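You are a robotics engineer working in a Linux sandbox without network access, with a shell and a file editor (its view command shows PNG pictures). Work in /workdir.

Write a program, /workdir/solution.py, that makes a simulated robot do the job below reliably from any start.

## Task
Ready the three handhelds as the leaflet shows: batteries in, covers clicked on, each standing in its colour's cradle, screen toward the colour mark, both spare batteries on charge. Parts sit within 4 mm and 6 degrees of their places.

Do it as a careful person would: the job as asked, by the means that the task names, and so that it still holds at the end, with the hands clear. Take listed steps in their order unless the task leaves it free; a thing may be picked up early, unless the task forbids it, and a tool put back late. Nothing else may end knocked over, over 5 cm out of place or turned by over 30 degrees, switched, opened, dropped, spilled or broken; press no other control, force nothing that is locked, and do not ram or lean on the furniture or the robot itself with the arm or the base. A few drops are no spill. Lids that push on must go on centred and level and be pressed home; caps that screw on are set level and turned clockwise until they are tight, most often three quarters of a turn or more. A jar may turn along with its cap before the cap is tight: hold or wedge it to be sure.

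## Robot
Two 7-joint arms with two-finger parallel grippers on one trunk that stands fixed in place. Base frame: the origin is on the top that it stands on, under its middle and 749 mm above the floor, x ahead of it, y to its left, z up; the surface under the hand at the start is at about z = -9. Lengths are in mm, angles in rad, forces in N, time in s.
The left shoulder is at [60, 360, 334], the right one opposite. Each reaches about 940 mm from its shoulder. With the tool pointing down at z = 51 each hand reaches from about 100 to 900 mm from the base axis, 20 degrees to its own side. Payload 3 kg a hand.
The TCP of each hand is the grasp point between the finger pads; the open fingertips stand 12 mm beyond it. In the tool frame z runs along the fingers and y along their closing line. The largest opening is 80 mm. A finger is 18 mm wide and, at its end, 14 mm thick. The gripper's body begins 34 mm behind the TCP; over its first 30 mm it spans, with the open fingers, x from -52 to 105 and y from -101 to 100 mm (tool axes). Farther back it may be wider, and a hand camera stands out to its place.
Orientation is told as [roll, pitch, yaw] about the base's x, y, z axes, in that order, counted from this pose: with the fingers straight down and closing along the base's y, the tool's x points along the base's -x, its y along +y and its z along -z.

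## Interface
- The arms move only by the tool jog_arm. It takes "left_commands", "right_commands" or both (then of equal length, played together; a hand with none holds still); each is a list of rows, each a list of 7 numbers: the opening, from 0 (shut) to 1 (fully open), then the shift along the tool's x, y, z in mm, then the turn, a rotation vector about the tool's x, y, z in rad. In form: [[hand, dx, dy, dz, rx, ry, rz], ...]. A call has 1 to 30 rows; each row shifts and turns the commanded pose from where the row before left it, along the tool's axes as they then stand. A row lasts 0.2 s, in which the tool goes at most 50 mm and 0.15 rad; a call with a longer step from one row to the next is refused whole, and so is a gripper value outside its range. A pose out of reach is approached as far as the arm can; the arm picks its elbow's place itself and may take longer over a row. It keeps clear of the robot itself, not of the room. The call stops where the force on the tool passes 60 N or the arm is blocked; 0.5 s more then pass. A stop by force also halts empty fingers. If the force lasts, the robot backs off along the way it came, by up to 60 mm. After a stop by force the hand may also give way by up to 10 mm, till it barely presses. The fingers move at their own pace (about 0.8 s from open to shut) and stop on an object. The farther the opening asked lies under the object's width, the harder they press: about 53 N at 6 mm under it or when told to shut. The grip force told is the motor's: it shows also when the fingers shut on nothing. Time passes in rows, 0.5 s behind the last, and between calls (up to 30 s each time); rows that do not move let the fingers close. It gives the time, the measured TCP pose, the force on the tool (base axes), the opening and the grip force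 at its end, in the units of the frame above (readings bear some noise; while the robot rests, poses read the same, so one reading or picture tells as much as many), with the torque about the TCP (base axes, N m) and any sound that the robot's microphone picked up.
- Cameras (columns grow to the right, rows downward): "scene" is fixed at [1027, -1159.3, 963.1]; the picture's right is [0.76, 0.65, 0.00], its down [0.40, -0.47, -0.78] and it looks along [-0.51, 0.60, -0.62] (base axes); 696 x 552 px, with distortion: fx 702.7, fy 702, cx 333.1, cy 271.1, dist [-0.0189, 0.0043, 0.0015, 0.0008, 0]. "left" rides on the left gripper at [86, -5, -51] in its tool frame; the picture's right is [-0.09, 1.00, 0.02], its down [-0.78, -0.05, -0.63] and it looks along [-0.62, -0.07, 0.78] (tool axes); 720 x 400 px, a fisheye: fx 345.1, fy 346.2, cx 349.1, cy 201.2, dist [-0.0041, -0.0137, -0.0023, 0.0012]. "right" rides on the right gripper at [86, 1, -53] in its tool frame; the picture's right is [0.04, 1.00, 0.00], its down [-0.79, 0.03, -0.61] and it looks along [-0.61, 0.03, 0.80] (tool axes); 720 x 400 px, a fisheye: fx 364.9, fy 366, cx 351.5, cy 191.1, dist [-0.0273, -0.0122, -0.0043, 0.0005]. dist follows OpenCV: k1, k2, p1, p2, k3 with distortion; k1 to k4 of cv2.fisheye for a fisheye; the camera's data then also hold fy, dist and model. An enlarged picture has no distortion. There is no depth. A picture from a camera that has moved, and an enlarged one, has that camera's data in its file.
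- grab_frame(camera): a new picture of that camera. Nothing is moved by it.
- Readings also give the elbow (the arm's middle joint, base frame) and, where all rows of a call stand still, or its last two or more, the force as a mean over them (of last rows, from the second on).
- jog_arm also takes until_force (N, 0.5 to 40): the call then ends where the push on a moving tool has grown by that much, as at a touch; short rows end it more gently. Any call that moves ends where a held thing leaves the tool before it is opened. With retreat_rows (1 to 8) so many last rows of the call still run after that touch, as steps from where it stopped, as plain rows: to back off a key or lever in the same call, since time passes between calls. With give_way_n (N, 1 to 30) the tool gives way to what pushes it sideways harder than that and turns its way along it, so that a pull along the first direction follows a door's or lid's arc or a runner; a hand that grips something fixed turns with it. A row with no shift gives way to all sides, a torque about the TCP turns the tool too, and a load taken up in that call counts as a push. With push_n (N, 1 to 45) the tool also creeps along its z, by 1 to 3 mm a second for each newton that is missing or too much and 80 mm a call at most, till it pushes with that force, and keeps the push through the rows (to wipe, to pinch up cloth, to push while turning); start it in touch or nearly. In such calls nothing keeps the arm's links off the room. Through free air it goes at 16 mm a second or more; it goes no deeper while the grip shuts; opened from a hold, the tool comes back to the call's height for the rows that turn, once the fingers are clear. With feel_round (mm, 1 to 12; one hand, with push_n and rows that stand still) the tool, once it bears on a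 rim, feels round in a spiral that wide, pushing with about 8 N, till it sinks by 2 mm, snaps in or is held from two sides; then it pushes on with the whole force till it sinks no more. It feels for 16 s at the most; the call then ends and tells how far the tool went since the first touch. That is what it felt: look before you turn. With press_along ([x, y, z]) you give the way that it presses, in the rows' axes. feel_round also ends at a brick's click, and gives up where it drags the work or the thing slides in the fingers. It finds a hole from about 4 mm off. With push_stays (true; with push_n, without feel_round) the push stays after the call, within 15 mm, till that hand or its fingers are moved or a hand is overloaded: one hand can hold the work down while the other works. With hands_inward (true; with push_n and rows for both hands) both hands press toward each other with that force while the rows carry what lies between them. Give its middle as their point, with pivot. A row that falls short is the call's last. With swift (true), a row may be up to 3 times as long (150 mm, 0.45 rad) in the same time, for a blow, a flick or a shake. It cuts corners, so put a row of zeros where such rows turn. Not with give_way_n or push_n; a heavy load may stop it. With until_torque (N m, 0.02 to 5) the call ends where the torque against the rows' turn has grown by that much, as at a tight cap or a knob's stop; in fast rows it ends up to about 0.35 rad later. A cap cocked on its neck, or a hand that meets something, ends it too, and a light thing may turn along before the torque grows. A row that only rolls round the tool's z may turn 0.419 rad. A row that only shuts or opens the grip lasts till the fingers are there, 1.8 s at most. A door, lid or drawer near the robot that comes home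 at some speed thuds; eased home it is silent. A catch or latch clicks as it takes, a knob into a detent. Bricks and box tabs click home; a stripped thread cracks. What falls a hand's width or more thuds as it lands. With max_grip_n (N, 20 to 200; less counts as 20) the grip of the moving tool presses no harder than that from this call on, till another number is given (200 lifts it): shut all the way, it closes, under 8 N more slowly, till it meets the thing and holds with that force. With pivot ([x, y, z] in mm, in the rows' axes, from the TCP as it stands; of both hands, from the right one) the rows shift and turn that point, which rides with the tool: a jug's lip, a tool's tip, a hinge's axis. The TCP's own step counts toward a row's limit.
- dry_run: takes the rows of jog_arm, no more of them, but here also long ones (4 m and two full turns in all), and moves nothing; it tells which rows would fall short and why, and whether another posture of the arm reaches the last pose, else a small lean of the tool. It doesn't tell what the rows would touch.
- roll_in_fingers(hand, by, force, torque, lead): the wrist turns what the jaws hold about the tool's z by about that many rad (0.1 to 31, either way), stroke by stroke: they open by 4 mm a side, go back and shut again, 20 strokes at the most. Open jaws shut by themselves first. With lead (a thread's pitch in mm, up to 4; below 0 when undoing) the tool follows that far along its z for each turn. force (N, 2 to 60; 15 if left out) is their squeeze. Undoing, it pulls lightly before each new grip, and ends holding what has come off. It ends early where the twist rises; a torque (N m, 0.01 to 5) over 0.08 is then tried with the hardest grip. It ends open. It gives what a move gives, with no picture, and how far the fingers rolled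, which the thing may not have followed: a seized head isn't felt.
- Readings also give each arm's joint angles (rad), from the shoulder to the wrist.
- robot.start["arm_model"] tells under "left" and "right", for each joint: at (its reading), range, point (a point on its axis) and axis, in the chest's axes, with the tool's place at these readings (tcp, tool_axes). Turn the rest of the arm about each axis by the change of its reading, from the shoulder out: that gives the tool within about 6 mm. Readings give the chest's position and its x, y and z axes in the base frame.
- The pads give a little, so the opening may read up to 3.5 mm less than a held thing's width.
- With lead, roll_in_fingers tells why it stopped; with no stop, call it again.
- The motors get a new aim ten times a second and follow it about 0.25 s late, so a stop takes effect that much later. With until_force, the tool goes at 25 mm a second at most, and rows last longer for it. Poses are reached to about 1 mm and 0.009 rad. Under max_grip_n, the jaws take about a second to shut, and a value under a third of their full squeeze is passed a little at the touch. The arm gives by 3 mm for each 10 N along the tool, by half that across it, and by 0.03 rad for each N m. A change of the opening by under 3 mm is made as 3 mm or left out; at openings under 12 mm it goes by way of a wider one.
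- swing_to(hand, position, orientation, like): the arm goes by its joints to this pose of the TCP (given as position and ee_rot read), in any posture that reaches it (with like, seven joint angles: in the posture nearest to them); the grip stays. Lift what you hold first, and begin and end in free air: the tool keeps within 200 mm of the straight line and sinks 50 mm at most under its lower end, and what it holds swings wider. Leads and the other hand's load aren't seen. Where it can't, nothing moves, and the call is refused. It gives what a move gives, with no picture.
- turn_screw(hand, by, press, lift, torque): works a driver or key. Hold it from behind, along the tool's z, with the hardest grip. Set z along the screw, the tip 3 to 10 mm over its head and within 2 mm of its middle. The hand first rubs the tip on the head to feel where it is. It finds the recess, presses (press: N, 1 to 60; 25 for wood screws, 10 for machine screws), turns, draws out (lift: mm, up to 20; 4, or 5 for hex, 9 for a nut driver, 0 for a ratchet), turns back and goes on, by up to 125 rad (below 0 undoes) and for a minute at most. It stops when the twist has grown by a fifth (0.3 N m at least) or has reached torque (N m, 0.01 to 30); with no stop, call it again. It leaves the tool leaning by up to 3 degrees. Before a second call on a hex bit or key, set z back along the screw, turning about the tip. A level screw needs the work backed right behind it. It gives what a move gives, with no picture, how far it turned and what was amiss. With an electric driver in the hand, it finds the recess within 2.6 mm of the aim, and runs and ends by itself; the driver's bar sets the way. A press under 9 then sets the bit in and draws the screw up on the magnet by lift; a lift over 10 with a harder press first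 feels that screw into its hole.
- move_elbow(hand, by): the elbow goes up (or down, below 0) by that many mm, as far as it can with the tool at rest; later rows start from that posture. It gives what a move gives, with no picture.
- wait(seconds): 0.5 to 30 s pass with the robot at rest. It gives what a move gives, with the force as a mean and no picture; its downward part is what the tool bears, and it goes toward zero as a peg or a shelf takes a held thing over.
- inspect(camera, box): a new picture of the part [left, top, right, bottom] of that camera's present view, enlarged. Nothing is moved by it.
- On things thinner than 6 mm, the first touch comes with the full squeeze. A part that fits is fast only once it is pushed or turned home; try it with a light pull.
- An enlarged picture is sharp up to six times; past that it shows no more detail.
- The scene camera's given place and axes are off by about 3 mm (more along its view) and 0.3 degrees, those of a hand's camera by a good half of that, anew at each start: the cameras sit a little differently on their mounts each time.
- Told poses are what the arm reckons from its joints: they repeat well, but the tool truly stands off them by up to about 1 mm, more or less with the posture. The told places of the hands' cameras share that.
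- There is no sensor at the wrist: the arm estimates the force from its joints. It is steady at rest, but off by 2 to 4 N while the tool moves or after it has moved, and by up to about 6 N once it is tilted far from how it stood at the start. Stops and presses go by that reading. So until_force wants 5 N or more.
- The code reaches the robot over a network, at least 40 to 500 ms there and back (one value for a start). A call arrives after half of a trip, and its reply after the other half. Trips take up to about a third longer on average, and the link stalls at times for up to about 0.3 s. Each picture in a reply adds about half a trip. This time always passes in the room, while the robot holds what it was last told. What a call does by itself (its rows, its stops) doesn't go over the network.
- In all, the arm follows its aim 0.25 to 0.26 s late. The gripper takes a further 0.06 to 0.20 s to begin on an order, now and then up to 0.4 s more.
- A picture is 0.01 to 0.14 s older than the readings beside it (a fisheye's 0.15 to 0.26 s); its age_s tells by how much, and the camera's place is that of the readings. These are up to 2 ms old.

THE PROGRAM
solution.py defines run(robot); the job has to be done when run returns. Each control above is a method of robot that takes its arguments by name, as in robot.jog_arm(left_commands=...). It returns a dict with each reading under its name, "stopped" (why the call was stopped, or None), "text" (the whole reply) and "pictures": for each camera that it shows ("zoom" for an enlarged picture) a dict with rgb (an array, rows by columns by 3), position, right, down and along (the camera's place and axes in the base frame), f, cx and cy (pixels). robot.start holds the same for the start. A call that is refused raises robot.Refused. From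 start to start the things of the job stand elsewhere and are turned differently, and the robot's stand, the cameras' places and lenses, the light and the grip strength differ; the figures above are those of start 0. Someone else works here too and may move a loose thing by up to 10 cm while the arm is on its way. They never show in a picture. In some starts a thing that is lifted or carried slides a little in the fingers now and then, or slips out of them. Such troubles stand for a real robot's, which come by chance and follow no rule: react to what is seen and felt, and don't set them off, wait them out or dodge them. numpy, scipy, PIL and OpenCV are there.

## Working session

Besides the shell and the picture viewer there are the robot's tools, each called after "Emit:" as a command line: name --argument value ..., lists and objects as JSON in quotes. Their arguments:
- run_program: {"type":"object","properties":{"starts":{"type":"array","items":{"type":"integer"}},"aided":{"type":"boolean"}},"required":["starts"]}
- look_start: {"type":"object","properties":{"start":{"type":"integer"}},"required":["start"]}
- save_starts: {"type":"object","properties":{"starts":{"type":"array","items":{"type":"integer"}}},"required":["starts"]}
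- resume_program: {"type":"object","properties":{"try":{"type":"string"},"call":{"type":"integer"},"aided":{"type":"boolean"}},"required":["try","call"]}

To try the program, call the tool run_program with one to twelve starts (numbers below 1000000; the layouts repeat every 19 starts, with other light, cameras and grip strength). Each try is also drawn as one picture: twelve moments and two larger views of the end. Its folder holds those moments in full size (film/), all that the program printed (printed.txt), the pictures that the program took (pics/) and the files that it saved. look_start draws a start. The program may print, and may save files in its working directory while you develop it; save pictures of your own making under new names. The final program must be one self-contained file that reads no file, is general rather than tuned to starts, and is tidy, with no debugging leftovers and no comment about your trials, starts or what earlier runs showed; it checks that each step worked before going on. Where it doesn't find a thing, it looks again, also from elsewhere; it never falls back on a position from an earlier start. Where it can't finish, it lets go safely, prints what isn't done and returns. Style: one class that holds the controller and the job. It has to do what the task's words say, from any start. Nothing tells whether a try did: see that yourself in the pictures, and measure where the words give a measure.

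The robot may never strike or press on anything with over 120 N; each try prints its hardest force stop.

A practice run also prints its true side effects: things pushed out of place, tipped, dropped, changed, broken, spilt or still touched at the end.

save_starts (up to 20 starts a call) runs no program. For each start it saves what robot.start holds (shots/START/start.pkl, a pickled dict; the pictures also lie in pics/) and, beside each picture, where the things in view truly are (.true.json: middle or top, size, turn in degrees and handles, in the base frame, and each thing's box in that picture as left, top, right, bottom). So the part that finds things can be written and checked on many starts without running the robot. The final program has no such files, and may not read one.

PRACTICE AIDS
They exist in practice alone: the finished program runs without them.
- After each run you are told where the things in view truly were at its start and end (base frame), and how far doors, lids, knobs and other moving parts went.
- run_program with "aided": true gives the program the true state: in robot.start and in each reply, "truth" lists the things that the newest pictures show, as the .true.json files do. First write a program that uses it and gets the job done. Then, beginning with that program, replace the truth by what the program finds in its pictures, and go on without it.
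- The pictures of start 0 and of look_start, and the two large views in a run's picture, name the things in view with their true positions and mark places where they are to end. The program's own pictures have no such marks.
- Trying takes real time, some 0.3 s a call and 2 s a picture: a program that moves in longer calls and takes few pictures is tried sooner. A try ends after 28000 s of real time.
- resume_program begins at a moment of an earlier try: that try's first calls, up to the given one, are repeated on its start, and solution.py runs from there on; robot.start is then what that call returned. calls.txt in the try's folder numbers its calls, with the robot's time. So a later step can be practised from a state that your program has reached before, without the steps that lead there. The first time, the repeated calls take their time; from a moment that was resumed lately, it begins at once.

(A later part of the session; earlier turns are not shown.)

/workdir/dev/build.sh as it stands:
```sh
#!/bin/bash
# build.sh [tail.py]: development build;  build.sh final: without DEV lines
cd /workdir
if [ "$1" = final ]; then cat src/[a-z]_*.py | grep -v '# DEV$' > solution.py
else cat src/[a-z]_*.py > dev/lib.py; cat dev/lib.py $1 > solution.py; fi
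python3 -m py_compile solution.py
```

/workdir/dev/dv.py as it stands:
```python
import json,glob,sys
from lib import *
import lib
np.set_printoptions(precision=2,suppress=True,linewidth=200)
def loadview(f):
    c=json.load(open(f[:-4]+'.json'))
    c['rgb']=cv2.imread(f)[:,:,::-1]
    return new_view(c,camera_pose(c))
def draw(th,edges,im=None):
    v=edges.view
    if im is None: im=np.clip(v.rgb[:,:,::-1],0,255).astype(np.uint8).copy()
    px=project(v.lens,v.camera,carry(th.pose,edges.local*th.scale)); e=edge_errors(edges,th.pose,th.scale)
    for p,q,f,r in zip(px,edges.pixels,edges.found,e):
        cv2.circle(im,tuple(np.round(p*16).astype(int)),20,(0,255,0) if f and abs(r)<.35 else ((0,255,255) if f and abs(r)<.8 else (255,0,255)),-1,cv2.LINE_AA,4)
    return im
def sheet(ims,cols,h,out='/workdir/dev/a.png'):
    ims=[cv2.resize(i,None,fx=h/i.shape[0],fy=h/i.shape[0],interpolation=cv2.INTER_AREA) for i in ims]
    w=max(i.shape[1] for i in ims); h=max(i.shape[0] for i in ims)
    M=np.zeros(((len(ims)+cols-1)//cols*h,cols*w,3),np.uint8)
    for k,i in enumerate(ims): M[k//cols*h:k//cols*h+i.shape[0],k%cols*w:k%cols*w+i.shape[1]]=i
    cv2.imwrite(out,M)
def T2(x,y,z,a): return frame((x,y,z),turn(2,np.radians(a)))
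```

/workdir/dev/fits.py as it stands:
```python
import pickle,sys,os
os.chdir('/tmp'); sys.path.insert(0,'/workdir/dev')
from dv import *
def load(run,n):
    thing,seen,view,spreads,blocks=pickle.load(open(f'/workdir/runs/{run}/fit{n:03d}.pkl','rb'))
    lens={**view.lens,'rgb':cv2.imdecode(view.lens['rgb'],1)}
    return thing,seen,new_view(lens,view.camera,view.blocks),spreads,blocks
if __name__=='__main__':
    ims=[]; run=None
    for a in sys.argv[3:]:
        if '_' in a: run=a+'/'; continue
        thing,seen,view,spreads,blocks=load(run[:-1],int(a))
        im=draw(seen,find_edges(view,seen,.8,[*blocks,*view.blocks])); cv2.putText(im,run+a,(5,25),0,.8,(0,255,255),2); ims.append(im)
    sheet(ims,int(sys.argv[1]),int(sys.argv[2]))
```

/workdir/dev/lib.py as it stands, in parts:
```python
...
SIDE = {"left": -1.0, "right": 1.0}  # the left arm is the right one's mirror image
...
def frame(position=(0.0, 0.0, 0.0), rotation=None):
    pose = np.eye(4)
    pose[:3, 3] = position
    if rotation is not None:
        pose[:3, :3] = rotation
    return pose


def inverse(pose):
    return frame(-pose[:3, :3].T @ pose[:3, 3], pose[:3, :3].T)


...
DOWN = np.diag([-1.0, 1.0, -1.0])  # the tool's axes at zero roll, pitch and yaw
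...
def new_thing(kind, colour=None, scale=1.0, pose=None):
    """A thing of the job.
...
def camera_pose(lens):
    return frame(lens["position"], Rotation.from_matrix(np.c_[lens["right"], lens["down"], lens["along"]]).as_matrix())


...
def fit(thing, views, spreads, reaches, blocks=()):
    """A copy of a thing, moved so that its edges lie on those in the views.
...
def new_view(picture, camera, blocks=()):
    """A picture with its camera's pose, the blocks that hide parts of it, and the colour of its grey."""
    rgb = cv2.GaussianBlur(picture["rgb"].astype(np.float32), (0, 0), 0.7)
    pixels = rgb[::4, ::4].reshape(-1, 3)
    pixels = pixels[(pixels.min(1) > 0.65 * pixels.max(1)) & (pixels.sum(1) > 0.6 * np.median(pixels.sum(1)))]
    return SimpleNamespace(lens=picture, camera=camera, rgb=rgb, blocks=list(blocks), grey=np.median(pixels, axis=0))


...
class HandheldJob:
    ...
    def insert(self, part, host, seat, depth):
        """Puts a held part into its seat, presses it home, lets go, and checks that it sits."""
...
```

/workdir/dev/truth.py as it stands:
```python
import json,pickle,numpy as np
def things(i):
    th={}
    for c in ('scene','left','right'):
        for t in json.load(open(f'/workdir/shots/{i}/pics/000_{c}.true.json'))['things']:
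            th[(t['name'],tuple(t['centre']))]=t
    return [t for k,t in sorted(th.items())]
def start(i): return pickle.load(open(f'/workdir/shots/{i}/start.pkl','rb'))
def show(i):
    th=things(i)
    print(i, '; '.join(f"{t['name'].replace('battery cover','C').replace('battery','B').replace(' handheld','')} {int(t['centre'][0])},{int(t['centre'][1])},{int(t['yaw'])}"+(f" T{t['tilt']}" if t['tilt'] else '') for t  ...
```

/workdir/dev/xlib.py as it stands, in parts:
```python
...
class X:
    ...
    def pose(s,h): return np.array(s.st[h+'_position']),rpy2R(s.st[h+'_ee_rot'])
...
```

```bash
cd /workdir && grep -n -v -E "^  spot|^search" runs/020_start1/log.txt | cut -c1-170 | head -120
```

```text
1:dock [423.7 -94.3  -5. ] s 1.064 sup 0.82 cov 1.00
2:tips left [ 0.5   1.63 -1.47] sup 1.00 cov 1.00
3:tips right [ 1.83 -1.78  4.12] sup 1.00 cov 1.00
4:dock [423.8 -89.9  -7.9] s 1.0650 sup 0.86 cov 0.84
5:scene off [-0.8 -4.7  2.5] sup 0.92 cov 0.60
6:leaflet 258 [-0.85 -0.16  0.5 ] [[490.0, -56.0, -8.0], [571.0, -496.0, -8.0], [650.0, -27.0, 276.0], [731.0, -467.0, 276.0]]
47:choose cost 1.70 ("the red handheld's battery", 'left', array([ 256., -101.,   -2.]))
48:pick battery left t=53.1
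49:  see battery d [-0.21  0.16  0.88] r [0. 0. 5.] sup 1.00 cov 1.00 [1]
50:    lower [-0.49  0.28  0.29] [-1. -1. -4.]
51:    grip 37.9 of 38.3 [-0.16  0.28 -0.42] [ 0.  -0.5  2.1]
52:insert battery t=69.0
53:  see battery d [-0.1  -1.03  0.46] r [-3. -3.  1.] sup 0.85 cov 0.76 [2]
54:  see red handheld d [-0.08 -1.43  0.77] r [0. 0. 1.] sup 1.00 cov 0.62 [3]
55:    lower [-0.26 -0.3   0.24] [ 0. -3. -2.]
56:    in [-0.16 -0.69  6.59] [ 0.  -1.7  0.2]
57:    press [ 2.  -4.2 -6.6] [-6.6 10.1 46.8] False
58:  home [-0.42 -0.46  0.8 ] tilt 9 sup 0.94 cov 1.00 [4]
59:choose cost 2.22 ("the yellow handheld's battery", 'right', array([402., 220.,  -2.]))
60:pick battery right t=92.5
61:  see battery d [-1.61  0.98  0.51] r [0. 0. 2.] sup 1.00 cov 1.00 [5]
62:    lower [ 0.06  0.28 -0.04] [-4.  2. -1.]
63:    grip 37.9 of 38.3 [-0.24  0.42 -0.29] [-0.2 -0.8  3. ]
64:insert battery t=115.4
65:  see battery d [ 0.22 -0.92  0.23] r [ 1. -3.  0.] sup 0.96 cov 0.75 [6]
66:  see yellow handheld d [-2.57 -0.91  0.48] r [ 0.  0. -1.] sup 0.97 cov 0.66 [7]
67:    lower [-0.24  0.02  0.13] [1. 1. 3.]
68:    in [0.8  0.67 1.18] [-1.8 -0.9  7.4]
69:    press [1.3 1.4 0.6] [ -6.5 -10.   51.4] False
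70:  home [ 0.17 -0.25  0.45] tilt 11 sup 0.97 cov 1.00 [8]
71:choose cost inf None
72:relocate battery left [ 325. -399.] -> [ 140. -132.] cost 7.66
73:pick battery left t=139.3
74:  see battery d [1.37 0.5  0.33] r [0. 0. 3.] sup 0.93 cov 1.00 [9]
75:    lower [0.23 0.1  0.01] [-3.  1. -4.]
76:    grip 37.9 of 38.3 [ 0.2  -0.35  0.16] [ 0.7 -1.   1.6]
77:  see battery d [-0.63  0.12  0.41] r [-2. 29. -0.] sup 1.00 cov 0.53 [10]
78:choose cost 3.58 ("the blue handheld's battery", 'left', array([ 140., -132.,   -2.]))
79:pick battery left t=186.1
80:  see battery d [-1.41 -1.32  0.41] r [0. 0. 1.] sup 1.00 cov 1.00 [11]
81:    lower [-0.   -0.37 -0.54] [ 1. -3. -1.]
82:    grip 37.9 of 38.3 [ 0.19  0.46 -0.09] [-0.1 -0.9  3.6]
83:insert battery t=203.0
84:  see battery d [-0.31 -0.87 -1.93] r [-3. -3. -2.] sup 0.84 cov 0.76 [12]
85:  see blue handheld d [-0.52 -1.16  0.84] r [ 0.  0. -3.] sup 1.00 cov 0.60 [13]
86:    lower [0.23 0.12 0.01] [ 3.  2. -1.]
87:    in [ 0.03 -1.08  6.66] [ 0.7 -1.   1.7]
88:    t=228.5 jog_arm ['stops so far: 1, the hardest at 60 N', 'stopped in row 2 (left hand): the force on the tool passed its limit at 60 N (the readings are from after
89:    press [  1.6  -4.7 -10.1] [ 0.2 -1.1  2.5] False
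90:    t=230.2 jog_arm ['stops so far: 1, the hardest at 60 N']
91:    t=231.3 jog_arm ['stops so far: 1, the hardest at 60 N']
92:    t=233.6 jog_arm ['stops so far: 1, the hardest at 60 N']
93:  home [-0.02 -0.05  3.79] tilt 37 sup 0.33 cov 1.00 [14]
94:    t=235.3 jog_arm ['stops so far: 1, the hardest at 60 N']
95:    t=237.3 jog_arm ['stops so far: 1, the hardest at 60 N']
96:    t=238.2 jog_arm ['stops so far: 1, the hardest at 60 N']
97:    lower [ 1.21 -5.07 21.51] [-2. -2. -1.]
98:    t=240.7 jog_arm ['stops so far: 1, the hardest at 60 N']
99:    t=242.0 jog_arm ['stops so far: 1, the hardest at 60 N']
100:    t=243.7 jog_arm ['stops so far: 1, the hardest at 60 N']
101:  home [-0.    0.01  3.78] tilt 37 sup 0.33 cov 1.00 [15]
102:SETBACK the battery isn't home
103:  gone battery sup 0.19 cov 1.00
105:    t=247.8 swing_to ['stops so far: 1, the hardest at 60 N']
106:    t=250.1 swing_to ['stops so far: 1, the hardest at 60 N']
107:    t=252.1 swing_to ['stops so far: 1, the hardest at 60 N']
108:    t=253.6 wait ['stops so far: 1, the hardest at 60 N']
111:    t=256.1 swing_to ['stops so far: 1, the hardest at 60 N']
112:    t=257.6 wait ['stops so far: 1, the hardest at 60 N']
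116:    t=260.8 swing_to ['stops so far: 1, the hardest at 60 N']
117:    t=262.3 wait ['stops so far: 1, the hardest at 60 N']
122:    t=265.1 swing_to ['stops so far: 1, the hardest at 60 N']
123:    t=266.9 swing_to ['stops so far: 1, the hardest at 60 N']
124:    t=268.4 wait ['stops so far: 1, the hardest at 60 N']
127:    t=271.1 swing_to ['stops so far: 1, the hardest at 60 N']
128:    t=273.3 swing_to ['stops so far: 1, the hardest at 60 N']
129:    t=274.8 wait ['stops so far: 1, the hardest at 60 N']
134:    t=278.1 swing_to ['stops so far: 1, the hardest at 60 N']
135:    t=279.6 wait ['stops so far: 1, the hardest at 60 N']
142:    t=282.1 swing_to ['stops so far: 1, the hardest at 60 N']
143:    t=283.6 wait ['stops so far: 1, the hardest at 60 N']
147:    t=287.5 swing_to ['stops so far: 1, the hardest at 60 N']
148:    t=289.0 wait ['stops so far: 1, the hardest at 60 N']
153:    t=291.8 swing_to ['stops so far: 1, the hardest at 60 N']
154:    t=293.3 wait ['stops so far: 1, the hardest at 60 N']
161:    t=296.1 swing_to ['stops so far: 1, the hardest at 60 N']
162:    t=297.6 wait ['stops so far: 1, the hardest at 60 N']
168:    t=301.1 swing_to ['stops so far: 1, the hardest at 60 N']
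169:    t=302.6 wait ['stops so far: 1, the hardest at 60 N']
173:    t=305.1 swing_to ['stops so far: 1, the hardest at 60 N']
174:    t=306.5 wait ['stops so far: 1, the hardest at 60 N']
177:    t=309.6 swing_to ['stops so far: 1, the hardest at 60 N']
178:    t=311.1 wait ['stops so far: 1, the hardest at 60 N']
181:    t=314.4 swing_to ['stops so far: 1, the hardest at 60 N']
182:    t=315.8 wait ['stops so far: 1, the hardest at 60 N']
185:    t=318.1 swing_to ['stops so far: 1, the hardest at 60 N']
186:    t=319.6 wait ['stops so far: 1, the hardest at 60 N']
189:    t=323.8 swing_to ['stops so far: 1, the hardest at 60 N']
190:    t=326.2 swing_to ['stops so far: 1, the hardest at 60 N']
191:    t=328.6 swing_to ['stops so far: 1, the hardest at 60 N']
192:    t=330.1 wait ['stops so far: 1, the hardest at 60 N']
195:    t=332.6 swing_to ['stops so far: 1, the hardest at 60 N']
196:    t=334.0 wait ['stops so far: 1, the hardest at 60 N']
199:    t=338.2 swing_to ['stops so far: 1, the hardest at 60 N']
200:    t=339.7 wait ['stops so far: 1, the hardest at 60 N']
204:    t=342.9 swing_to ['stops so far: 1, the hardest at 60 N']
205:    t=344.4 wait ['stops so far: 1, the hardest at 60 N']
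208:    t=347.6 swing_to ['stops so far: 1, the hardest at 60 N']
209:    t=349.3 wait ['stops so far: 1, the hardest at 60 N']
211:choose cost inf None
212:relocate battery right [ 455. -522.] -> [ 140. -132.] cost 9.37
213:pick battery right t=349.3
214:    t=358.6 swing_to ['stops so far: 1, the hardest at 60 N']
215:    t=361.7 swing_to ['stops so far: 1, the hardest at 60 N']
216:    t=363.2 jog_arm ['stops so far: 1, the hardest at 60 N']
217:  see battery d [-0.81 -0.21  0.43] r [0. 0. 0.] sup 1.00 cov 1.00 [16]
218:    t=366.9 jog_arm ['stops so far: 1, the hardest at 60 N']
219:    t=367.8 jog_arm ['stops so far: 1, the hardest at 60 N']
220:    lower [ 0.72  0.07 -0.16] [ 4. -0. -2.]
221:    t=369.5 jog_arm ['stops so far: 1, the hardest at 60 N']
```

```bash
cd /workdir && sed -n 88p runs/020_start1/log.txt; grep -n -v -E "^  spot|^search|\['stops so far: [0-9], the hardest at [0-9]* N'\]" runs/020_start1/log.txt | cut -c1-190 | tail -n +62 | head -90; python3 dev/fits.py 3 400 020_start1 13 14 15
```

```text
    t=228.5 jog_arm ['stops so far: 1, the hardest at 60 N', 'stopped in row 2 (left hand): the force on the tool passed its limit at 60 N (the readings are from after the stop); the commanded pose is now the measured one']
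231:  see battery d [ 0.34 -1.32 -4.87] r [-2. 30. -2.] sup 1.00 cov 0.76 [17]
236:choose cost 3.34 ("the blue handheld's battery", 'left', array([ 140., -132.,   -2.]))
237:pick battery left t=392.8
243:  see battery d [2.57 0.4  0.86] r [ 0.  0. -3.] sup 1.00 cov 1.00 [18]
246:    lower [ 0.13 -0.22 -0.59] [-2.  2.  5.]
249:    grip 37.9 of 38.3 [-0.38 -0.03 -0.24] [ 0.5 -1.9  2.1]
251:insert battery t=415.4
255:  see battery d [-0.46  0.23  0.51] r [2. 6. 1.] sup 0.96 cov 0.73 [19]
256:  see blue handheld d [1.07 1.04 0.4 ] r [ 0.  0. -0.] sup 0.87 cov 0.49 [20]
260:    lower [-0.32 -0.13 -0.3 ] [-2. -1.  2.]
262:    in [ 0.18 -1.03 12.95] [-0.8 -0.7  1.1]
263:JAM
266:  see battery d [-0.26  0.24 -0.01] r [1. 3. 0.] sup 0.97 cov 0.73 [21]
267:  see blue handheld d [-0.2   0.18 -0.1 ] r [0. 0. 0.] sup 0.87 cov 0.49 [22]
271:    lower [ 0.01 -0.07  0.48] [-1. -2.  1.]
273:    in [-0.09 -0.67 13.03] [ 0.  -0.8  1.3]
274:JAM
277:  see battery d [ 0.11 -0.02 -0.26] r [-0.  2. -2.] sup 0.96 cov 0.73 [23]
278:  see blue handheld d [ 0.06  0.   -0.  ] r [ 0.  0. -0.] sup 0.88 cov 0.49 [24]
282:    lower [0.16 0.37 0.53] [ 0. -5. -0.]
284:    in [ 0.26 -0.64 12.88] [ 0.6 -0.4  0.7]
285:JAM
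288:  see battery d [0.06 0.28 0.48] r [0. 1. 2.] sup 0.96 cov 0.72 [25]
289:  see blue handheld d [0.05 0.16 0.28] r [0. 0. 0.] sup 0.79 cov 0.55 [26]
293:    lower [-0.21 -0.01  0.02] [ 2. -1. -0.]
295:    in [ 0.16 -0.88 12.87] [ 0.1 -0.7  1.8]
296:JAM
299:  see battery d [-0.09 -0.26 -0.24] r [ 1.  0. -0.] sup 0.96 cov 0.73 [27]
300:  see blue handheld d [-0.07 -0.03 -0.12] r [0. 0. 0.] sup 0.87 cov 0.49 [28]
304:    lower [0.17 0.51 0.28] [2. 2. 0.]
306:    in [-0.13 -0.27 12.84] [0.5 0.6 1.1]
307:JAM
310:  see battery d [-0.08  0.09 -0.05] r [-0.  1. -1.] sup 0.96 cov 0.73 [29]
311:  see blue handheld d [-0.1  -0.   -0.03] r [ 0.  0. -1.] sup 0.87 cov 0.50 [30]
315:    lower [0.25 0.14 0.27] [2. 0. 2.]
317:    in [-0.06  0.16 12.93] [ 1.3 -1.6  1.3]
318:JAM
320:relocate battery left [ 261. -283.] -> [ 140. -132.] cost 0.95
324:  see battery d [-0.04  0.04  0.22] r [0. 2. 1.] sup 0.98 cov 0.72 [31]
329:SETBACK the battery catches on the rim
330:choose cost 3.04 ("the blue handheld's battery", 'left', array([ 141., -132.,   -2.]))
331:pick battery left t=490.8
334:  see battery d [0.08 0.15 0.81] r [0. 0. 1.] sup 1.00 cov 1.00 [32]
337:    lower [ 0.13 -0.09  0.25] [-2.  3. -1.]
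340:    grip 37.9 of 38.3 [ 0.21 -0.17  0.21] [ 0.  -0.7  1.9]
342:insert battery t=504.6
346:  see battery d [-0.6   0.44 -0.  ] r [ 6. 10.  0.] sup 0.96 cov 0.73 [33]
347:  see blue handheld d [-0.11 -0.11 -0.05] r [0. 0. 0.] sup 0.87 cov 0.49 [34]
351:    lower [-0.2   0.16 -0.45] [-2. -1.  3.]
353:    in [ 0.32 -0.84 12.81] [-1.3 -0.3  1.2]
354:JAM
357:  see battery d [ 0.12 -0.07  0.05] r [ 1.  4. -0.] sup 0.96 cov 0.73 [35]
358:  see blue handheld d [-0.   -0.05 -0.1 ] r [0. 0. 0.] sup 0.79 cov 0.55 [36]
362:    lower [ 0.38 -0.35  0.31] [0. 2. 1.]
364:    in [ 0.3  -0.32 12.96] [ 0.7 -1.4  1.2]
365:JAM
368:  see battery d [-0.   -0.01  0.11] r [-1.  0. -1.] sup 0.96 cov 0.73 [37]
369:  see blue handheld d [0.22 0.06 0.11] r [ 0.  0. -0.] sup 0.79 cov 0.55 [38]
373:    lower [-0.47 -0.11  0.41] [ 1. -0.  1.]
375:    in [ 0.13 -1.21 13.16] [1.7 0.2 1.7]
376:JAM
379:  see battery d [-0.23  0.08  0.21] r [-0.  3. -0.] sup 0.96 cov 0.73 [39]
380:  see blue handheld d [-0.09  0.16  0.1 ] r [ 0.  0. -0.] sup 0.78 cov 0.56 [40]
384:    lower [ 0.59 -0.43 -0.39] [ 1. -3.  3.]
386:    in [ 0.69 -0.93 13.16] [0.1 0.1 1.9]
387:JAM
390:  see battery d [ 0.14  0.23 -0.  ] r [ 0.  1. -0.] sup 0.96 cov 0.73 [41]
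391:  see blue handheld d [ 0.1   0.03 -0.05] r [ 0.  0. -0.] sup 0.79 cov 0.55 [42]
395:    lower [ 0.13 -0.03 -0.14] [ 1. -4.  3.]
397:    in [-0.47 -1.03 13.01] [-0.2 -0.7  1.3]
398:JAM
401:  see battery d [-0.16 -0.04 -0.39] r [-1.  1. -0.] sup 0.96 cov 0.73 [43]
402:  see blue handheld d [-0.33  0.04 -0.17] r [0. 0. 0.] sup 0.78 cov 0.56 [44]
406:    lower [-0.12 -0.41  0.14] [-4.  1.  1.]
408:    in [-0.01 -1.39 12.99] [ 0.6 -1.3  0.8]
409:JAM
411:relocate battery left [ 261. -284.] -> [ 140. -132.] cost 0.95
415:  see battery d [ 2.83  0.02 -4.35] r [ -3. 159.   0.] sup 0.36 cov 0.68 [45]
416:  see battery d [ 0.57  0.14 -7.69] r [ -3. -20.   0.] sup 0.97 cov 0.72 [46]
421:SETBACK the battery catches on the rim
422:choose cost 2.99 ("the blue handheld's battery", 'left', array([ 140., -132.,   -2.]))
423:pick battery left t=577.5
426:  see battery d [-0.03  0.53  0.57] r [0. 0. 1.] sup 1.00 cov 1.00 [47]
429:    lower [ 0.38 -0.16  0.09] [ 4. -0.  3.]
432:    grip 37.9 of 38.3 [-0.3   0.39 -0.23] [ 0.6 -0.9  2.9]
434:insert battery t=591.9
438:  see battery d [ 0.5   0.87 -2.91] r [ 2. -6.  0.] sup 0.99 cov 0.72 [48]
439:  see blue handheld d [0.23 0.67 0.24] r [0. 0. 3.] sup 0.86 cov 0.48 [49]
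443:    lower [-0.16 -0.24  0.17] [ 2.  2. -4.]
445:    in [ 0.39 -0.61 12.73] [ 0.1 -0.3  0. ]
```

View /workdir/dev/a.png

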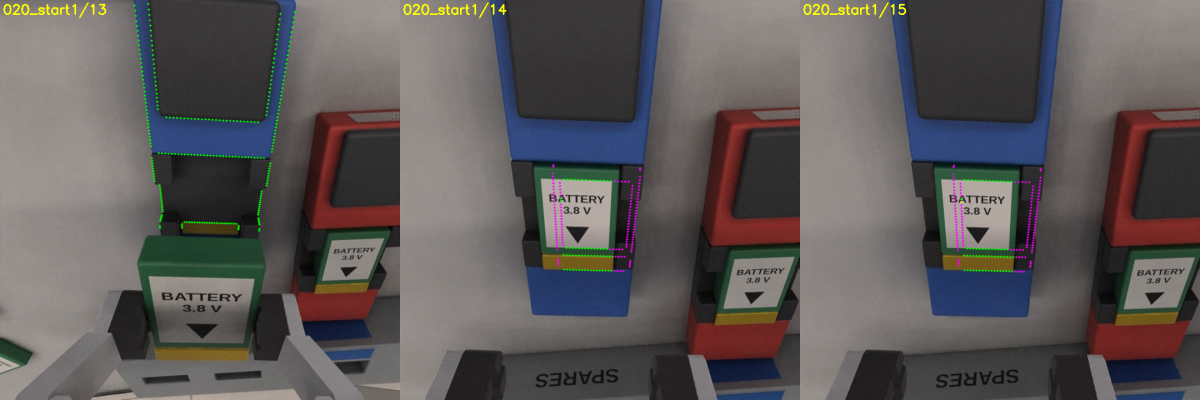

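```bash
cd /workdir && grep -n -E "stopped|posture off|refused|SETBACK" runs/020_start1/log.txt | sed "s/'stops so far: [0-9], the hardest at [0-9]* N',//" | cut -c1-260 | tail -12; grep -n -E "^  spot|^search" runs/020_start1/log.txt | sed -n 1,52p | cut -c1-100
```

```text
88:    t=228.5 jog_arm [ 'stopped in row 2 (left hand): the force on the tool passed its limit at 60 N (the readings are from after the stop); the commanded pose is now the measured one']
102:SETBACK the battery isn't home
227:   refused right [[0.78, 0.12, -0.28, 2.67, 1.31, 0.1, 0.52], [0.66, 0.23, 0.74, 2.71, 2.6, -0.3, 0.33]]
329:SETBACK the battery catches on the rim
421:SETBACK the battery catches on the rim
512:SETBACK the battery catches on the rim
604:SETBACK the battery catches on the rim
696:SETBACK the battery catches on the rim
779:    t=913.5 swing_to ['heard: thud',  'stopped (left hand): the held thing left the tool; the commanded pose is now the measured one']
780:SETBACK the left arm was stopped on its way
7:search scene [ 286. -156.   -8.]
8:  spot red handheld [ 302. -186.    7.] sup 0.99 cov 0.76
9:  spot yellow handheld [281.  12.   7.] sup 0.95 cov 0.97
10:  spot yellow handheld [281.  12.   7.] sup 0.95 cov 0.97
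11:  spot yellow handheld [258.   6.   7.] sup 0.49 cov 1.00
12:  spot blue handheld [ 249. -273.    7.] sup 0.87 cov 0.45
13:  spot battery [ 256. -101.   -2.] sup 0.81 cov 1.00
14:  spot battery [ 325. -398.   -2.] sup 0.72 cov 0.70
15:  spot cover [113.  72.  -1.] sup 0.92 cov 1.00
16:  spot cover [ 358. -508.   -1.] sup 0.57 cov 1.00
17:  spot cover [149. -70.  -1.] sup 0.51 cov 0.23
18:search right [ 286. -156.   -8.]
19:  spot blue handheld [ 248. -273.    7.] sup 0.93 cov 1.00
20:  spot blue handheld [ 272. -276.    7.] sup 0.54 cov 1.00
21:  spot battery [ 325. -399.   -2.] sup 0.99 cov 1.00
22:  spot battery [ 256. -102.   -2.] sup 0.89 cov 0.42
23:  spot cover [117.  67.  -1.] sup 0.95 cov 0.52
24:  spot cover [ 135. -298.   -1.] sup 0.56 cov 0.58
25:search scene [ 302. -515.   -8.]
26:  spot battery [ 455. -523.   -2.] sup 0.73 cov 0.53
27:  spot battery [ 437. -642.   -2.] sup 0.65 cov 0.56
28:  spot cover [ 362. -523.   -1.] sup 0.76 cov 0.95
29:  spot cover [ 359. -508.   -1.] sup 0.55 cov 0.99
30:search right [ 302. -515.   -8.]
31:  spot battery [ 455. -522.   -2.] sup 1.00 cov 1.00
32:  spot battery [ 438. -641.   -2.] sup 0.92 cov 1.00
33:  spot battery [ 326. -399.   -2.] sup 0.91 cov 0.33
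34:  spot cover [ 363. -523.   -1.] sup 1.00 cov 0.48
35:  spot cover [ 123. -426.   -1.] sup 0.70 cov 0.59
36:search scene [271. 204.  -8.]
37:  spot battery [ 257. -101.   -2.] sup 0.62 cov 0.19
38:  spot cover [133. 221.  -1.] sup 1.00 cov 0.66
39:  spot cover [104.  75.  -1.] sup 0.96 cov 0.28
40:  spot cover [152. -70.  -1.] sup 0.51 cov 0.23
41:search left [271. 204.  -8.]
42:  spot battery [402. 220.  -2.] sup 0.92 cov 1.00
43:  spot battery [ 253. -101.   -2.] sup 1.00 cov 0.38
44:  spot cover [131. 221.  -1.] sup 0.83 cov 1.00
45:  spot cover [111.  71.  -1.] sup 1.00 cov 0.50
46:  spot cover [121. 288.  -1.] sup 0.68 cov 0.62
104:search scene [ 262. -278.   -8.]
109:search right [ 262. -278.   -8.]
110:search scene [ 286. -156.   -8.]
113:search right [ 286. -156.   -8.]
114:search scene [ 302. -515.   -8.]
115:  spot battery [ 455. -522.   -2.] sup 0.71 cov 0.24
118:search right [ 302. -515.   -8.]
119:  spot battery [ 438. -641.   -2.] sup 0.83 cov 0.39
120:  spot battery [ 455. -522.   -2.] sup 1.00 cov 0.31
121:search scene [271. 204.  -8.]
125:search left [271. 204.  -8.]
126:search scene [ 112. -754.   -8.]
```

```bash
cd /workdir && ls runs/020_start1 | grep -v -E "^fit|^state" ; ls runs/020_start1/film; tail -5 runs/020_start1/calls.txt | cut -c1-200; tail -8 runs/020_start1/log.txt | cut -c1-200; cat runs/020_start1/printed.txt
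```

```text
calls.txt
film
film.png
log.txt
pics
printed.txt
solution.py
00_0s.png
01_38s.png
02_75s.png
03_110s.png
04_167s.png
05_231s.png
06_289s.png
07_404s.png
08_554s.png
09_687s.png
10_803s.png
11_918s.png
628 913.5 s swing_to
629 914.6 s jog_arm
630 914.8 s inspect
631 915.2 s grab_frame
632 918.2 s swing_to
    in [ 0.43 -0.66 12.84] [ 0.2 -0.1  1.2]
JAM
    t=910.0 jog_arm ['stops so far: 1, the hardest at 60 N']
relocate battery left [ 262. -283.] -> [ 140. -132.] cost 0.93
    t=913.5 swing_to ['heard: thud', 'stops so far: 1, the hardest at 60 N', 'stopped (left hand): the held thing left the tool; the commanded pose is now the measured one']
SETBACK the left arm was stopped on its way
    t=914.6 jog_arm ['stops so far: 1, the hardest at 60 N']
    t=918.2 swing_to ['stops so far: 1, the hardest at 60 N']
Stopped, as the left arm was stopped on its way. Not done: the blue handheld's battery, the red handheld's cover, the yellow handheld's cover, the blue handheld's cover, the red handheld in its cradle, the yellow handheld in its cradle, the blue handheld in its cradle, a spare battery, a spare battery.
```

View /workdir/runs/020_start1/film/11_918s.png

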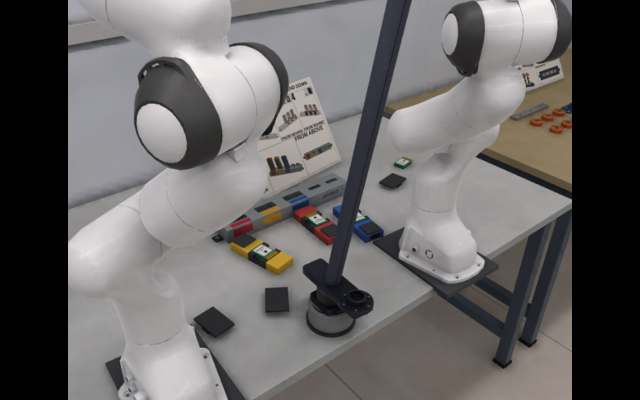

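```bash
cd /workdir; grep -v -E "^  spot|^search|^    lower|^    grip|^    in |^    press" runs/020_start14/log.txt | cut -c1-230 | tail -42; cat dev/fake.py; cat dev/fk.sh
```

```text
scene off [0. 0. 0.] sup 0.00 cov 0.00
leaflet 315 [-0.86  0.    0.5 ] [[451.0, 556.0, -3.0], [448.0, 72.0, -3.0], [627.0, 555.0, 301.0], [625.0, 71.0, 301.0]]
choose cost 3.46 ("the blue handheld's battery", 'right', array([248.,  84.,   3.]))
pick battery right t=50.6
  see battery d [0.32 0.93 3.93] r [0. 0. 3.] sup 1.00 cov 1.00 [1]
insert battery t=69.1
  see battery d [0.24 1.51 0.51] r [-2. -1.  2.] sup 0.96 cov 0.76 [2]
  see blue handheld d [0.17 1.36 4.11] r [0. 0. 1.] sup 1.00 cov 0.62 [3]
  home [-0.23  0.28  1.02] tilt 3 sup 0.95 cov 1.00 [4]
choose cost 4.02 ("the yellow handheld's battery", 'right', array([286., -43.,   3.]))
pick battery right t=90.9
  see battery d [-0.38 -2.42  4.08] r [0. 0. 1.] sup 1.00 cov 1.00 [5]
insert battery t=105.1
  see battery d [-1.08 -2.01  0.51] r [2. 5. 7.] sup 0.99 cov 0.71 [6]
  see yellow handheld d [-0.48 -0.77  4.27] r [0. 0. 2.] sup 0.86 cov 0.45 [7]
  home [-0.24  0.14  0.91] tilt 5 sup 0.97 cov 1.00 [8]
choose cost inf None
relocate blue handheld left [231. 298.] -> [236.  53.] cost 4.95
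pick blue handheld left t=126.0
   refused left [[-0.48, -0.9, -0.01, 2.15, -0.01, 1.89, -0.29], [-1.17, -0.79, 1.66, 2.93, 1.01, 1.55, -0.41]]
   refused left [[-0.82, -0.84, 0.83, 2.54, 0.5, 1.72, -0.35], [-1.17, -0.79, 1.66, 2.93, 1.01, 1.55, -0.41]]
   refused left [[-1.0, -0.81, 1.24, 2.73, 0.75, 1.63, -0.38], [-1.17, -0.79, 1.66, 2.93, 1.01, 1.55, -0.41]]
   refused left [[-1.08, -0.8, 1.45, 2.83, 0.88, 1.59, -0.4], [-1.17, -0.79, 1.66, 2.93, 1.01, 1.55, -0.41]]
    t=141.8 jog_arm ["left hand out of reach, approached as far as the arm can: row 3 (row 3: the arm would meet the robot's body; short by 7.0 mm and 0.017 rad)"]
SETBACK the left arm falls short
choose cost inf None
relocate battery left [200. 490.] -> [189. 683.] cost 2.61
pick battery left t=141.8
  see battery d [ 0.55 -0.05 -0.01] r [ 0.  0. -0.] sup 1.00 cov 1.00 [9]
  see battery d [-0.66 -0.41 -0.11] r [1. 7. 2.] sup 1.00 cov 0.85 [10]
choose cost inf None
SETBACK no hand gets at the parts
choose cost inf None
SETBACK no hand gets at the parts
choose cost inf None
SETBACK no hand gets at the parts
choose cost inf None
SETBACK no hand gets at the parts
choose cost inf None
SETBACK no hand gets at the parts
choose cost inf None
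SETBACK no hand gets at the parts
"""Offline planner test: fake.py first last [move]"""
import sys,os,time,pickle; os.makedirs('/tmp/fk%d'%os.getpid(),exist_ok=True); os.chdir('/tmp/fk%d'%os.getpid()); sys.path.insert(0,'/workdir/dev')
os.environ['OMP_NUM_THREADS']=os.environ['OPENBLAS_NUM_THREADS']='1'
import lib; from lib import *
import truth
DOCKS=pickle.load(open('/workdir/dev/docks.pkl','rb'))
class Fake(HandheldJob):
    def setup(s,i,seed):
        s.i=i; s.rng=np.random.default_rng(seed+100*i); s.seed=seed; s.events=[]; s.costs=[]
    def put(s,hand,q,pose):
        s.reading[hand+'_joint angles']=list(q); s.reading[hand+'_position']=pose[:3,3].copy()
        s.reading[hand+'_ee_rot']=Rotation.from_matrix(pose[:3,:3]@DOWN).as_euler('xyz')
    def call(s,control,**a):
        if control=='swing_to':
            q=np.array(a['like']); s.put(a['hand'],q,frame(*link_frames(a['hand'],q)[-1][::-1]))
        return {'stopped':None,'text':''}
    def glide(s,hand,*targets,**o):
        for t in targets:
            J=solve_arm(hand,t,s.limits[hand])
            if not len(J): s.shunned[hand].append(t); raise Setback('falls short')
            s.put(hand,J[np.linalg.norm(J-s.joints(hand),axis=1).argmin()],t); s.aim[hand]=t
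    def grip(s,hand,opening,**o):
        s.opening[hand]=opening; s.reading[hand+'_opening']=opening or s.width; return s.reading[hand+'_opening']
    def pick(s,part,hand,grasp):
        s.width=width_of(part,grasp); s.costs.append(s.pick_cost(part,hand,grasp)); super().pick(part,hand,grasp)
    def view(s,*a): return None
    def measure(s,*a): return True
    def review(s,*a): return True
    def is_home(s,*a): return True
    def press(s,*a): pass
    def calibrate(s,*a): pass
    def recover(s):
        s.events.append('SB:'+str(sys.exc_info()[1])[-12:].replace(' ','_')); super().recover()
    def slide(s,part,hand,rotation,shift):
        s.events.append('SLIDE'+part.name[:3]); touch=touch_on(part,rotation)
        s.go(hand,[raised(touch,HOVER),touch,frame(shift)@touch],s.obstacles(part)); s.glide(hand,touch,frame(shift)@touch); part.pose=frame(shift)@part.pose; s.rise(hand)
    def lay_down(s,part,pose):
        s.events.append('r'+part.name[:3]); super().lay_down(part,pose)
    def find_dock(s):
        th=truth.things(s.i); s.table=np.median([t['foot_top_z'][0] for t in th])
        s.dock.pose=DOCKS[s.i].copy(); s.dock.found=True
        s.dock.scale=max(t['size'][1] for t in th if 'handheld' in t['name'])/155.3
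    def measure_dock(s):
        for y in (-165,45): s.look_at(carry(s.dock.pose,(0,y,DOCK_TOP)),210,tuple(SIDE),(0,),(0.3,))
        low, high = bounds(s.dock); s.walls.append(block(s.dock.pose, (-12, low[1] - 20, 0), (12, high[1] + 20, 8)))
    def measure_leaflet(s):
        s.look_at(carry(s.dock.pose, (200, -50, 130)), 470, yaws=(0,), tilts=(0.0, -0.2, 0.2))
        t=[t for k in (s.i,s.i%19,s.i%19+19) for t in truth.things(k) if t['name']=='leaflet'][0]
        yaw=np.radians(t['yaw']+90); R=turn(2,yaw)
        n=R@(-0.866,0,0.5); al=unit(np.cross((0,0,1),n)); sheet=frame(np.array(t['centre'])+R@(-25,0,0),np.c_[al,np.cross(n,al),n])
        w=max(t['size'][:2])/2+20; s.leaflet=[block(sheet,(-w,-500,-200),(w,185,3))]
    def find_missing(s):
        if all(p.found for p in s.parts): return
        for k in (s.i,s.i%19,s.i%19+19):
            for t in truth.things(k):
                name=t['name'].replace('battery cover','cover')
                p=next((p for p in s.parts if p.name==name and not p.found),None)
                if p and all(np.linalg.norm(middle_of(o)[:2]-t['centre'][:2])>25 for o in s.parts if o.found):
                    R=turn(2,np.radians(t['yaw']+90)+(np.pi*s.rng.integers(2) if s.seed else 0)); mid=np.mean(bounds(p),0)*(1,1,0)
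                    p.pose=frame(np.r_[t['centre'][:2],s.table]-R@mid,R); p.found=True
        s.parts=[p for p in s.parts if p.found]
        for p in s.rng.choice(len(s.parts),3 if s.seed else 0,replace=False):
            p=s.parts[p]
            for _ in range(30):
                q=altered(p,pose=frame(turn(2,s.rng.random()*6.3)@(s.rng.uniform(40,100),0,0))@p.pose@frame(rotation=turn(2,s.rng.normal(0,.3))))
                if s.room_around(p,q.pose)>8: p.pose=q.pose; break
if __name__=='__main__':
  seed=int(sys.argv[1])
  for i in map(int,sys.argv[2:]):
    class R: start=truth.start(i); Refused=KeyboardInterrupt
    j=Fake(R); j.setup(i,seed); t=time.time(); j.run()
    print(i,f"{time.time()-t:.0f}s left {sum(map(len,j.steps))} maxpick {max(j.costs,default=0):.1f}",' '.join(j.events),[(p.name,middle_of(p).round()[:2].tolist()) for p in j.loose_parts()],flush=True)
#!/bin/bash
# fk.sh SEED layouts...
cd /workdir; s=$1; shift
echo "$@" | tr ' ' '\n' | xargs -P2 -n1 timeout 500 python3 dev/fake.py $s 2>&1 | grep -vE "^(Stopped|Traceback| )" | cut -c1-300
```

```bash
cd /workdir && grep -H -E "^tips|^scene off|^dock" runs/01[5-9]*/log.txt runs/020*/log.txt | cut -c6-110; ls runs/020_start14/*.pkl | tail -9; ls runs/020_start14/pics | head -12
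```

```text
015_start5/log.txt:dock [427.9  26.   -5. ] s 0.966 sup 0.73 cov 1.00
015_start5/log.txt:tips left [-2.89  2.43  4.52] sup 1.00 cov 1.00
015_start5/log.txt:tips right [-1.04 -1.51 -0.24] sup 0.89 cov 1.00
015_start5/log.txt:dock [438.8  24.9  -5.9] s 0.9686 sup 0.85 cov 0.99
015_start5/log.txt:scene off [-10.5   0.7  -1. ] sup 0.98 cov 1.00
016_start3/log.txt:dock [425.1  21.9  -5. ] s 1.010 sup 0.71 cov 1.00
016_start3/log.txt:tips left [-1.46 -0.56 -0.07] sup 1.00 cov 0.78
016_start3/log.txt:tips right [ 2.99 -1.2  -4.34] sup 0.92 cov 1.00
016_start3/log.txt:dock [423.7  24.6  -4.1] s 1.0080 sup 1.00 cov 1.00
016_start3/log.txt:scene off [ 0.7 -1.8 -0.5] sup 0.86 cov 1.00
016_start9/log.txt:dock [417.3  46.3  -5. ] s 0.978 sup 0.82 cov 1.00
016_start9/log.txt:tips left [-2.04  0.91  1.37] sup 1.00 cov 1.00
016_start9/log.txt:tips right [-1.9  -1.57  3.64] sup 1.00 cov 1.00
016_start9/log.txt:dock [408.1  60.2  -0.6] s 0.9550 sup 0.99 cov 1.00
016_start9/log.txt:scene off [-1.3  2.3 12.8] sup 1.00 cov 1.00
017_start9/log.txt:dock [417.3  46.3  -5. ] s 0.978 sup 0.82 cov 1.00
017_start9/log.txt:tips left [-2.04  0.92  1.37] sup 1.00 cov 1.00
017_start9/log.txt:tips right [-1.9  -1.56  3.63] sup 1.00 cov 1.00
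017_start9/log.txt:dock [407.8  60.   -0.4] s 0.9547 sup 0.99 cov 1.00
017_start9/log.txt:scene off [-1.2  2.7 12.9] sup 0.99 cov 1.00
018_start14/log.txt:dock [383.9 354.5  -5. ] s 1.056 sup 0.83 cov 1.00
018_start14/log.txt:tips right [ 1.75 -1.63  0.04] sup 0.58 cov 1.00
018_start14/log.txt:tips left [ 0.26  0.53 -0.05] sup 0.86 cov 1.00
018_start14/log.txt:dock [385.  353.2  -3.4] s 1.0602 sup 0.73 cov 0.86
018_start14/log.txt:scene off [0. 0. 0.] sup 0.00 cov 0.00
018_start4/log.txt:dock [397.3 230.9  -5. ] s 0.931 sup 0.70 cov 1.00
018_start4/log.txt:tips right [-1.4  -2.58  0.23] sup 0.94 cov 1.00
018_start4/log.txt:tips left [-1.67  0.   -1.85] sup 0.94 cov 1.00
018_start4/log.txt:dock [400.6 228.7  -9.9] s 0.9280 sup 0.86 cov 1.00
018_start4/log.txt:scene off [-3.1  0.4  5.6] sup 0.86 cov 1.00
018_start6/log.txt:dock [397.7 132.1  -5. ] s 0.926 sup 0.65 cov 1.00
018_start6/log.txt:tips right [ 2.09 -2.29 -2.79] sup 1.00 cov 1.00
018_start6/log.txt:tips left [0.02 1.31 0.01] sup 0.86 cov 1.00
018_start6/log.txt:dock [404.4 135.5  -2.3] s 0.9365 sup 0.84 cov 1.00
018_start6/log.txt:scene off [-4.8  6.8 -9.2] sup 0.77 cov 1.00
019_start9/log.txt:dock [417.3  46.3  -5. ] s 0.978 sup 0.82 cov 1.00
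019_start9/log.txt:tips left [-2.03  0.93  1.36] sup 1.00 cov 1.00
019_start9/log.txt:tips right [-1.9  -1.57  3.63] sup 1.00 cov 1.00
019_start9/log.txt:dock [408.   59.9  -0.5] s 0.9545 sup 0.99 cov 1.00
019_start9/log.txt:scene off [-1.4  3.  13. ] sup 1.00 cov 1.00
020_start1/log.txt:dock [423.7 -94.3  -5. ] s 1.064 sup 0.82 cov 1.00
020_start1/log.txt:tips left [ 0.5   1.63 -1.47] sup 1.00 cov 1.00
020_start1/log.txt:tips right [ 1.83 -1.78  4.12] sup 1.00 cov 1.00
020_start1/log.txt:dock [423.8 -89.9  -7.9] s 1.0650 sup 0.86 cov 0.84
020_start1/log.txt:scene off [-0.8 -4.7  2.5] sup 0.92 cov 0.60
020_start11/log.txt:dock [455.3 293.4  -5. ] s 1.081 sup 0.85 cov 1.00
020_start11/log.txt:tips right [ 0.74 -2.25 -2.94] sup 0.86 cov 1.00
020_start11/log.txt:tips left [-2.19 -0.64  3.99] sup 1.00 cov 1.00
020_start11/log.txt:dock [443.9 301.7  -0.9] s 1.0648 sup 0.81 cov 0.92
020_start11/log.txt:scene off [3.7 1.4 9.1] sup 0.99 cov 1.00
020_start14/log.txt:dock [383.9 354.5  -5. ] s 1.056 sup 0.83 cov 1.00
020_start14/log.txt:tips right [ 1.77 -1.62  0.02] sup 0.58 cov 1.00
020_start14/log.txt:tips left [ 0.25  0.53 -0.04] sup 0.86 cov 1.00
020_start14/log.txt:dock [385.3 353.2  -3.1] s 1.0579 sup 0.97 cov 0.86
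020_start14/log.txt:scene off [0. 0. 0.] sup 0.00 cov 0.00
020_start4/log.txt:dock [397.3 230.9  -5. ] s 0.931 sup 0.70 cov 1.00
020_start4/log.txt:tips right [-1.41 -2.57  0.24] sup 0.94 cov 1.00
020_start4/log.txt:tips left [-1.67  0.   -1.84] sup 0.94 cov 1.00
020_start4/log.txt:dock [400.7 229.   -9.7] s 0.9295 sup 0.86 cov 1.00
020_start4/log.txt:scene off [-2.8  1.4  4.4] sup 0.85 cov 1.00
runs/020_start14/fit007.pkl
runs/020_start14/fit008.pkl
runs/020_start14/fit009.pkl
runs/020_start14/fit010.pkl
runs/020_start14/state0050.pkl
runs/020_start14/state0090.pkl
runs/020_start14/state0126.pkl
runs/020_start14/state0141.pkl
runs/020_start14/state0171.pkl
000_left.json
000_left.png
000_right.json
000_right.png
000_scene.json
000_scene.png
007_right.json
007_right.png
013_left.json
013_left.png
017_zoom.json
017_zoom.png
```

```bash
cd /workdir && dev/build.sh && cat dev/truth.py && cat > dev/tipt.py <<'E'
import sys,os,glob,json; os.chdir('/tmp'); sys.path.insert(0,'/workdir/dev')
from lib import *
import truth
from PIL import Image
def tool(r,h): return frame(r[h+'_position'],Rotation.from_euler('xyz',r[h+'_ee_rot']).as_matrix()@DOWN)
def pic(f):
    d=json.load(open(f[:-4]+'.json')); d['rgb']=np.array(Image.open(f).convert('RGB')); return d
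for run in ['020_start14','018_start6','020_start11','015_start5','016_start3','020_start4']:
    st=truth.start(int(run.split('start')[1]))
    for h in SIDE:
        f=sorted(glob.glob(f'/workdir/runs/{run}/pics/*_{h}.png'))[1]
        m=inverse(tool(st,h))@camera_pose(st['pictures'][h])
        out=[]
        for p in (pic(f),st['pictures'][h]):
          v=new_view(p,m)
          for z in (-4,0,4):
            t=fit(new_thing('fingertips',pose=frame((0,0,z))),[v],(4,4,4,0,0,0,0),(7,5,3,1.5,0.7))
            out.append(f'{t.pose[:3,3].round(1)}{t.support:.2f}')
        print(run,h,*out)
E
python3 dev/tipt.py | tr -s ' '
```

```text
import json,pickle,numpy as np
def things(i):
    th={}
    for c in ('scene','left','right'):
        for t in json.load(open(f'/workdir/shots/{i}/pics/000_{c}.true.json'))['things']:
            th[(t['name'],tuple(t['centre']))]=t
    return [t for k,t in sorted(th.items())]
def start(i): return pickle.load(open(f'/workdir/shots/{i}/start.pkl','rb'))
def show(i):
    th=things(i)
    print(i, '; '.join(f"{t['name'].replace('battery cover','C').replace('battery','B').replace(' handheld','')} {int(t['centre'][0])},{int(t['centre'][1])},{int(t['yaw'])}"+(f" T{t['tilt']}" if t['tilt'] else '') for t in th), th[-1]['size'], th[-1]['foot_top_z'], start(i)['pictures']['scene']['position'])
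020_start14 left [ 0.3 0.5 -0.1]0.86 [ 0.3 0.5 -0. ]0.86 [0.3 0.5 0. ]0.86 [0.3 0.5 0. ]1.00 [0.3 0.5 0. ]1.00 [0.3 0.5 0.1]1.00
020_start14 right [ 1.8 -1.6 -3.3]0.75 [ 1.8 -1.6 0. ]0.58 [ 1.7 -1.6 3.2]0.44 [ 1.8 -1.6 -3.3]1.00 [ 1.8 -1.6 -3.3]1.00 [ 1.8 -1.6 -3.3]1.00
018_start6 left [ 0. 1.3 -0. ]0.86 [0. 1.3 0. ]0.86 [0. 1.3 0. ]0.86 [0. 1.3 0.1]1.00 [0. 1.3 0.1]1.00 [0. 1.3 0.2]1.00
018_start6 right [ 2.1 -2.3 -2.8]1.00 [ 2.1 -2.3 -2.8]1.00 [ 2.1 -2.3 -2.8]1.00 [ 2.1 -2.3 -2.8]1.00 [ 2.1 -2.3 -2.8]1.00 [ 2.1 -2.3 -2.8]1.00
020_start11 left [-2.1 -0.6 -2.5]0.50 [-2.2 -0.6 4. ]1.00 [-2.2 -0.6 4. ]1.00 [-2.1 -0.6 0.1]0.50 [-2.2 -0.6 4. ]1.00 [-2.2 -0.6 4. ]1.00
020_start11 right [ 0.7 -2.2 -2.9]0.86 [ 0.7 -2.2 -2.9]0.86 [ 0.7 -2.3 3.7]0.50 [ 0.8 -2.2 -3. ]1.00 [ 0.8 -2.3 -3. ]1.00 [ 0.8 -2.2 -3. ]1.00
015_start5 left [-2.8 2.4 -3.3]0.44 [-2.9 2.4 4.5]1.00 [-2.9 2.4 4.5]1.00 [ 2.9 -0.9 -0.1]0.61 [ 2.7 -0.8 0.1]0.58 [-3. 2.4 4.5]0.97
015_start5 right [-1. -1.5 -0.2]0.89 [-1. -1.5 -0.2]0.89 [-1. -1.5 -0.2]0.89 [-1. -1.5 -0.3]1.00 [-1. -1.5 -0.3]1.00 [-1.1 -1.5 -0.3]1.00
016_start3 left [-1.4 -0.6 -0.2]1.00 [-1.5 -0.6 -0.1]1.00 [-1.5 -0.6 0.2]1.00 [-1.5 -0.6 -0.2]1.00 [-1.5 -0.6 -0. ]1.00 [-1.5 -0.6 0.2]1.00
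016_start3 right [ 3. -1.2 -4.4]0.92 [ 3. -1.2 -4.3]0.92 [-0.5 0.8 1.9]0.36 [ 3. -1.2 -4.4]1.00 [ 3. -1.2 -4.3]1.00 [ 2.9 -1.2 1.8]0.50
020_start4 left [-1.7 0. -1.8]0.94 [-1.7 0. -1.8]0.94 [-1.7 -0. 2.8]0.47 [-1.6 0. -1.9]1.00 [-1.6 0. -1.9]1.00 [-1.6 0. -1.9]1.00
020_start4 right [-1.4 -2.6 0.2]0.94 [-1.4 -2.6 0.2]0.94 [-1.4 -2.6 0.3]0.94 [-1.4 -2.6 0.1]1.00 [-1.4 -2.6 0.2]1.00 [-1.4 -2.6 0.2]1.00
```

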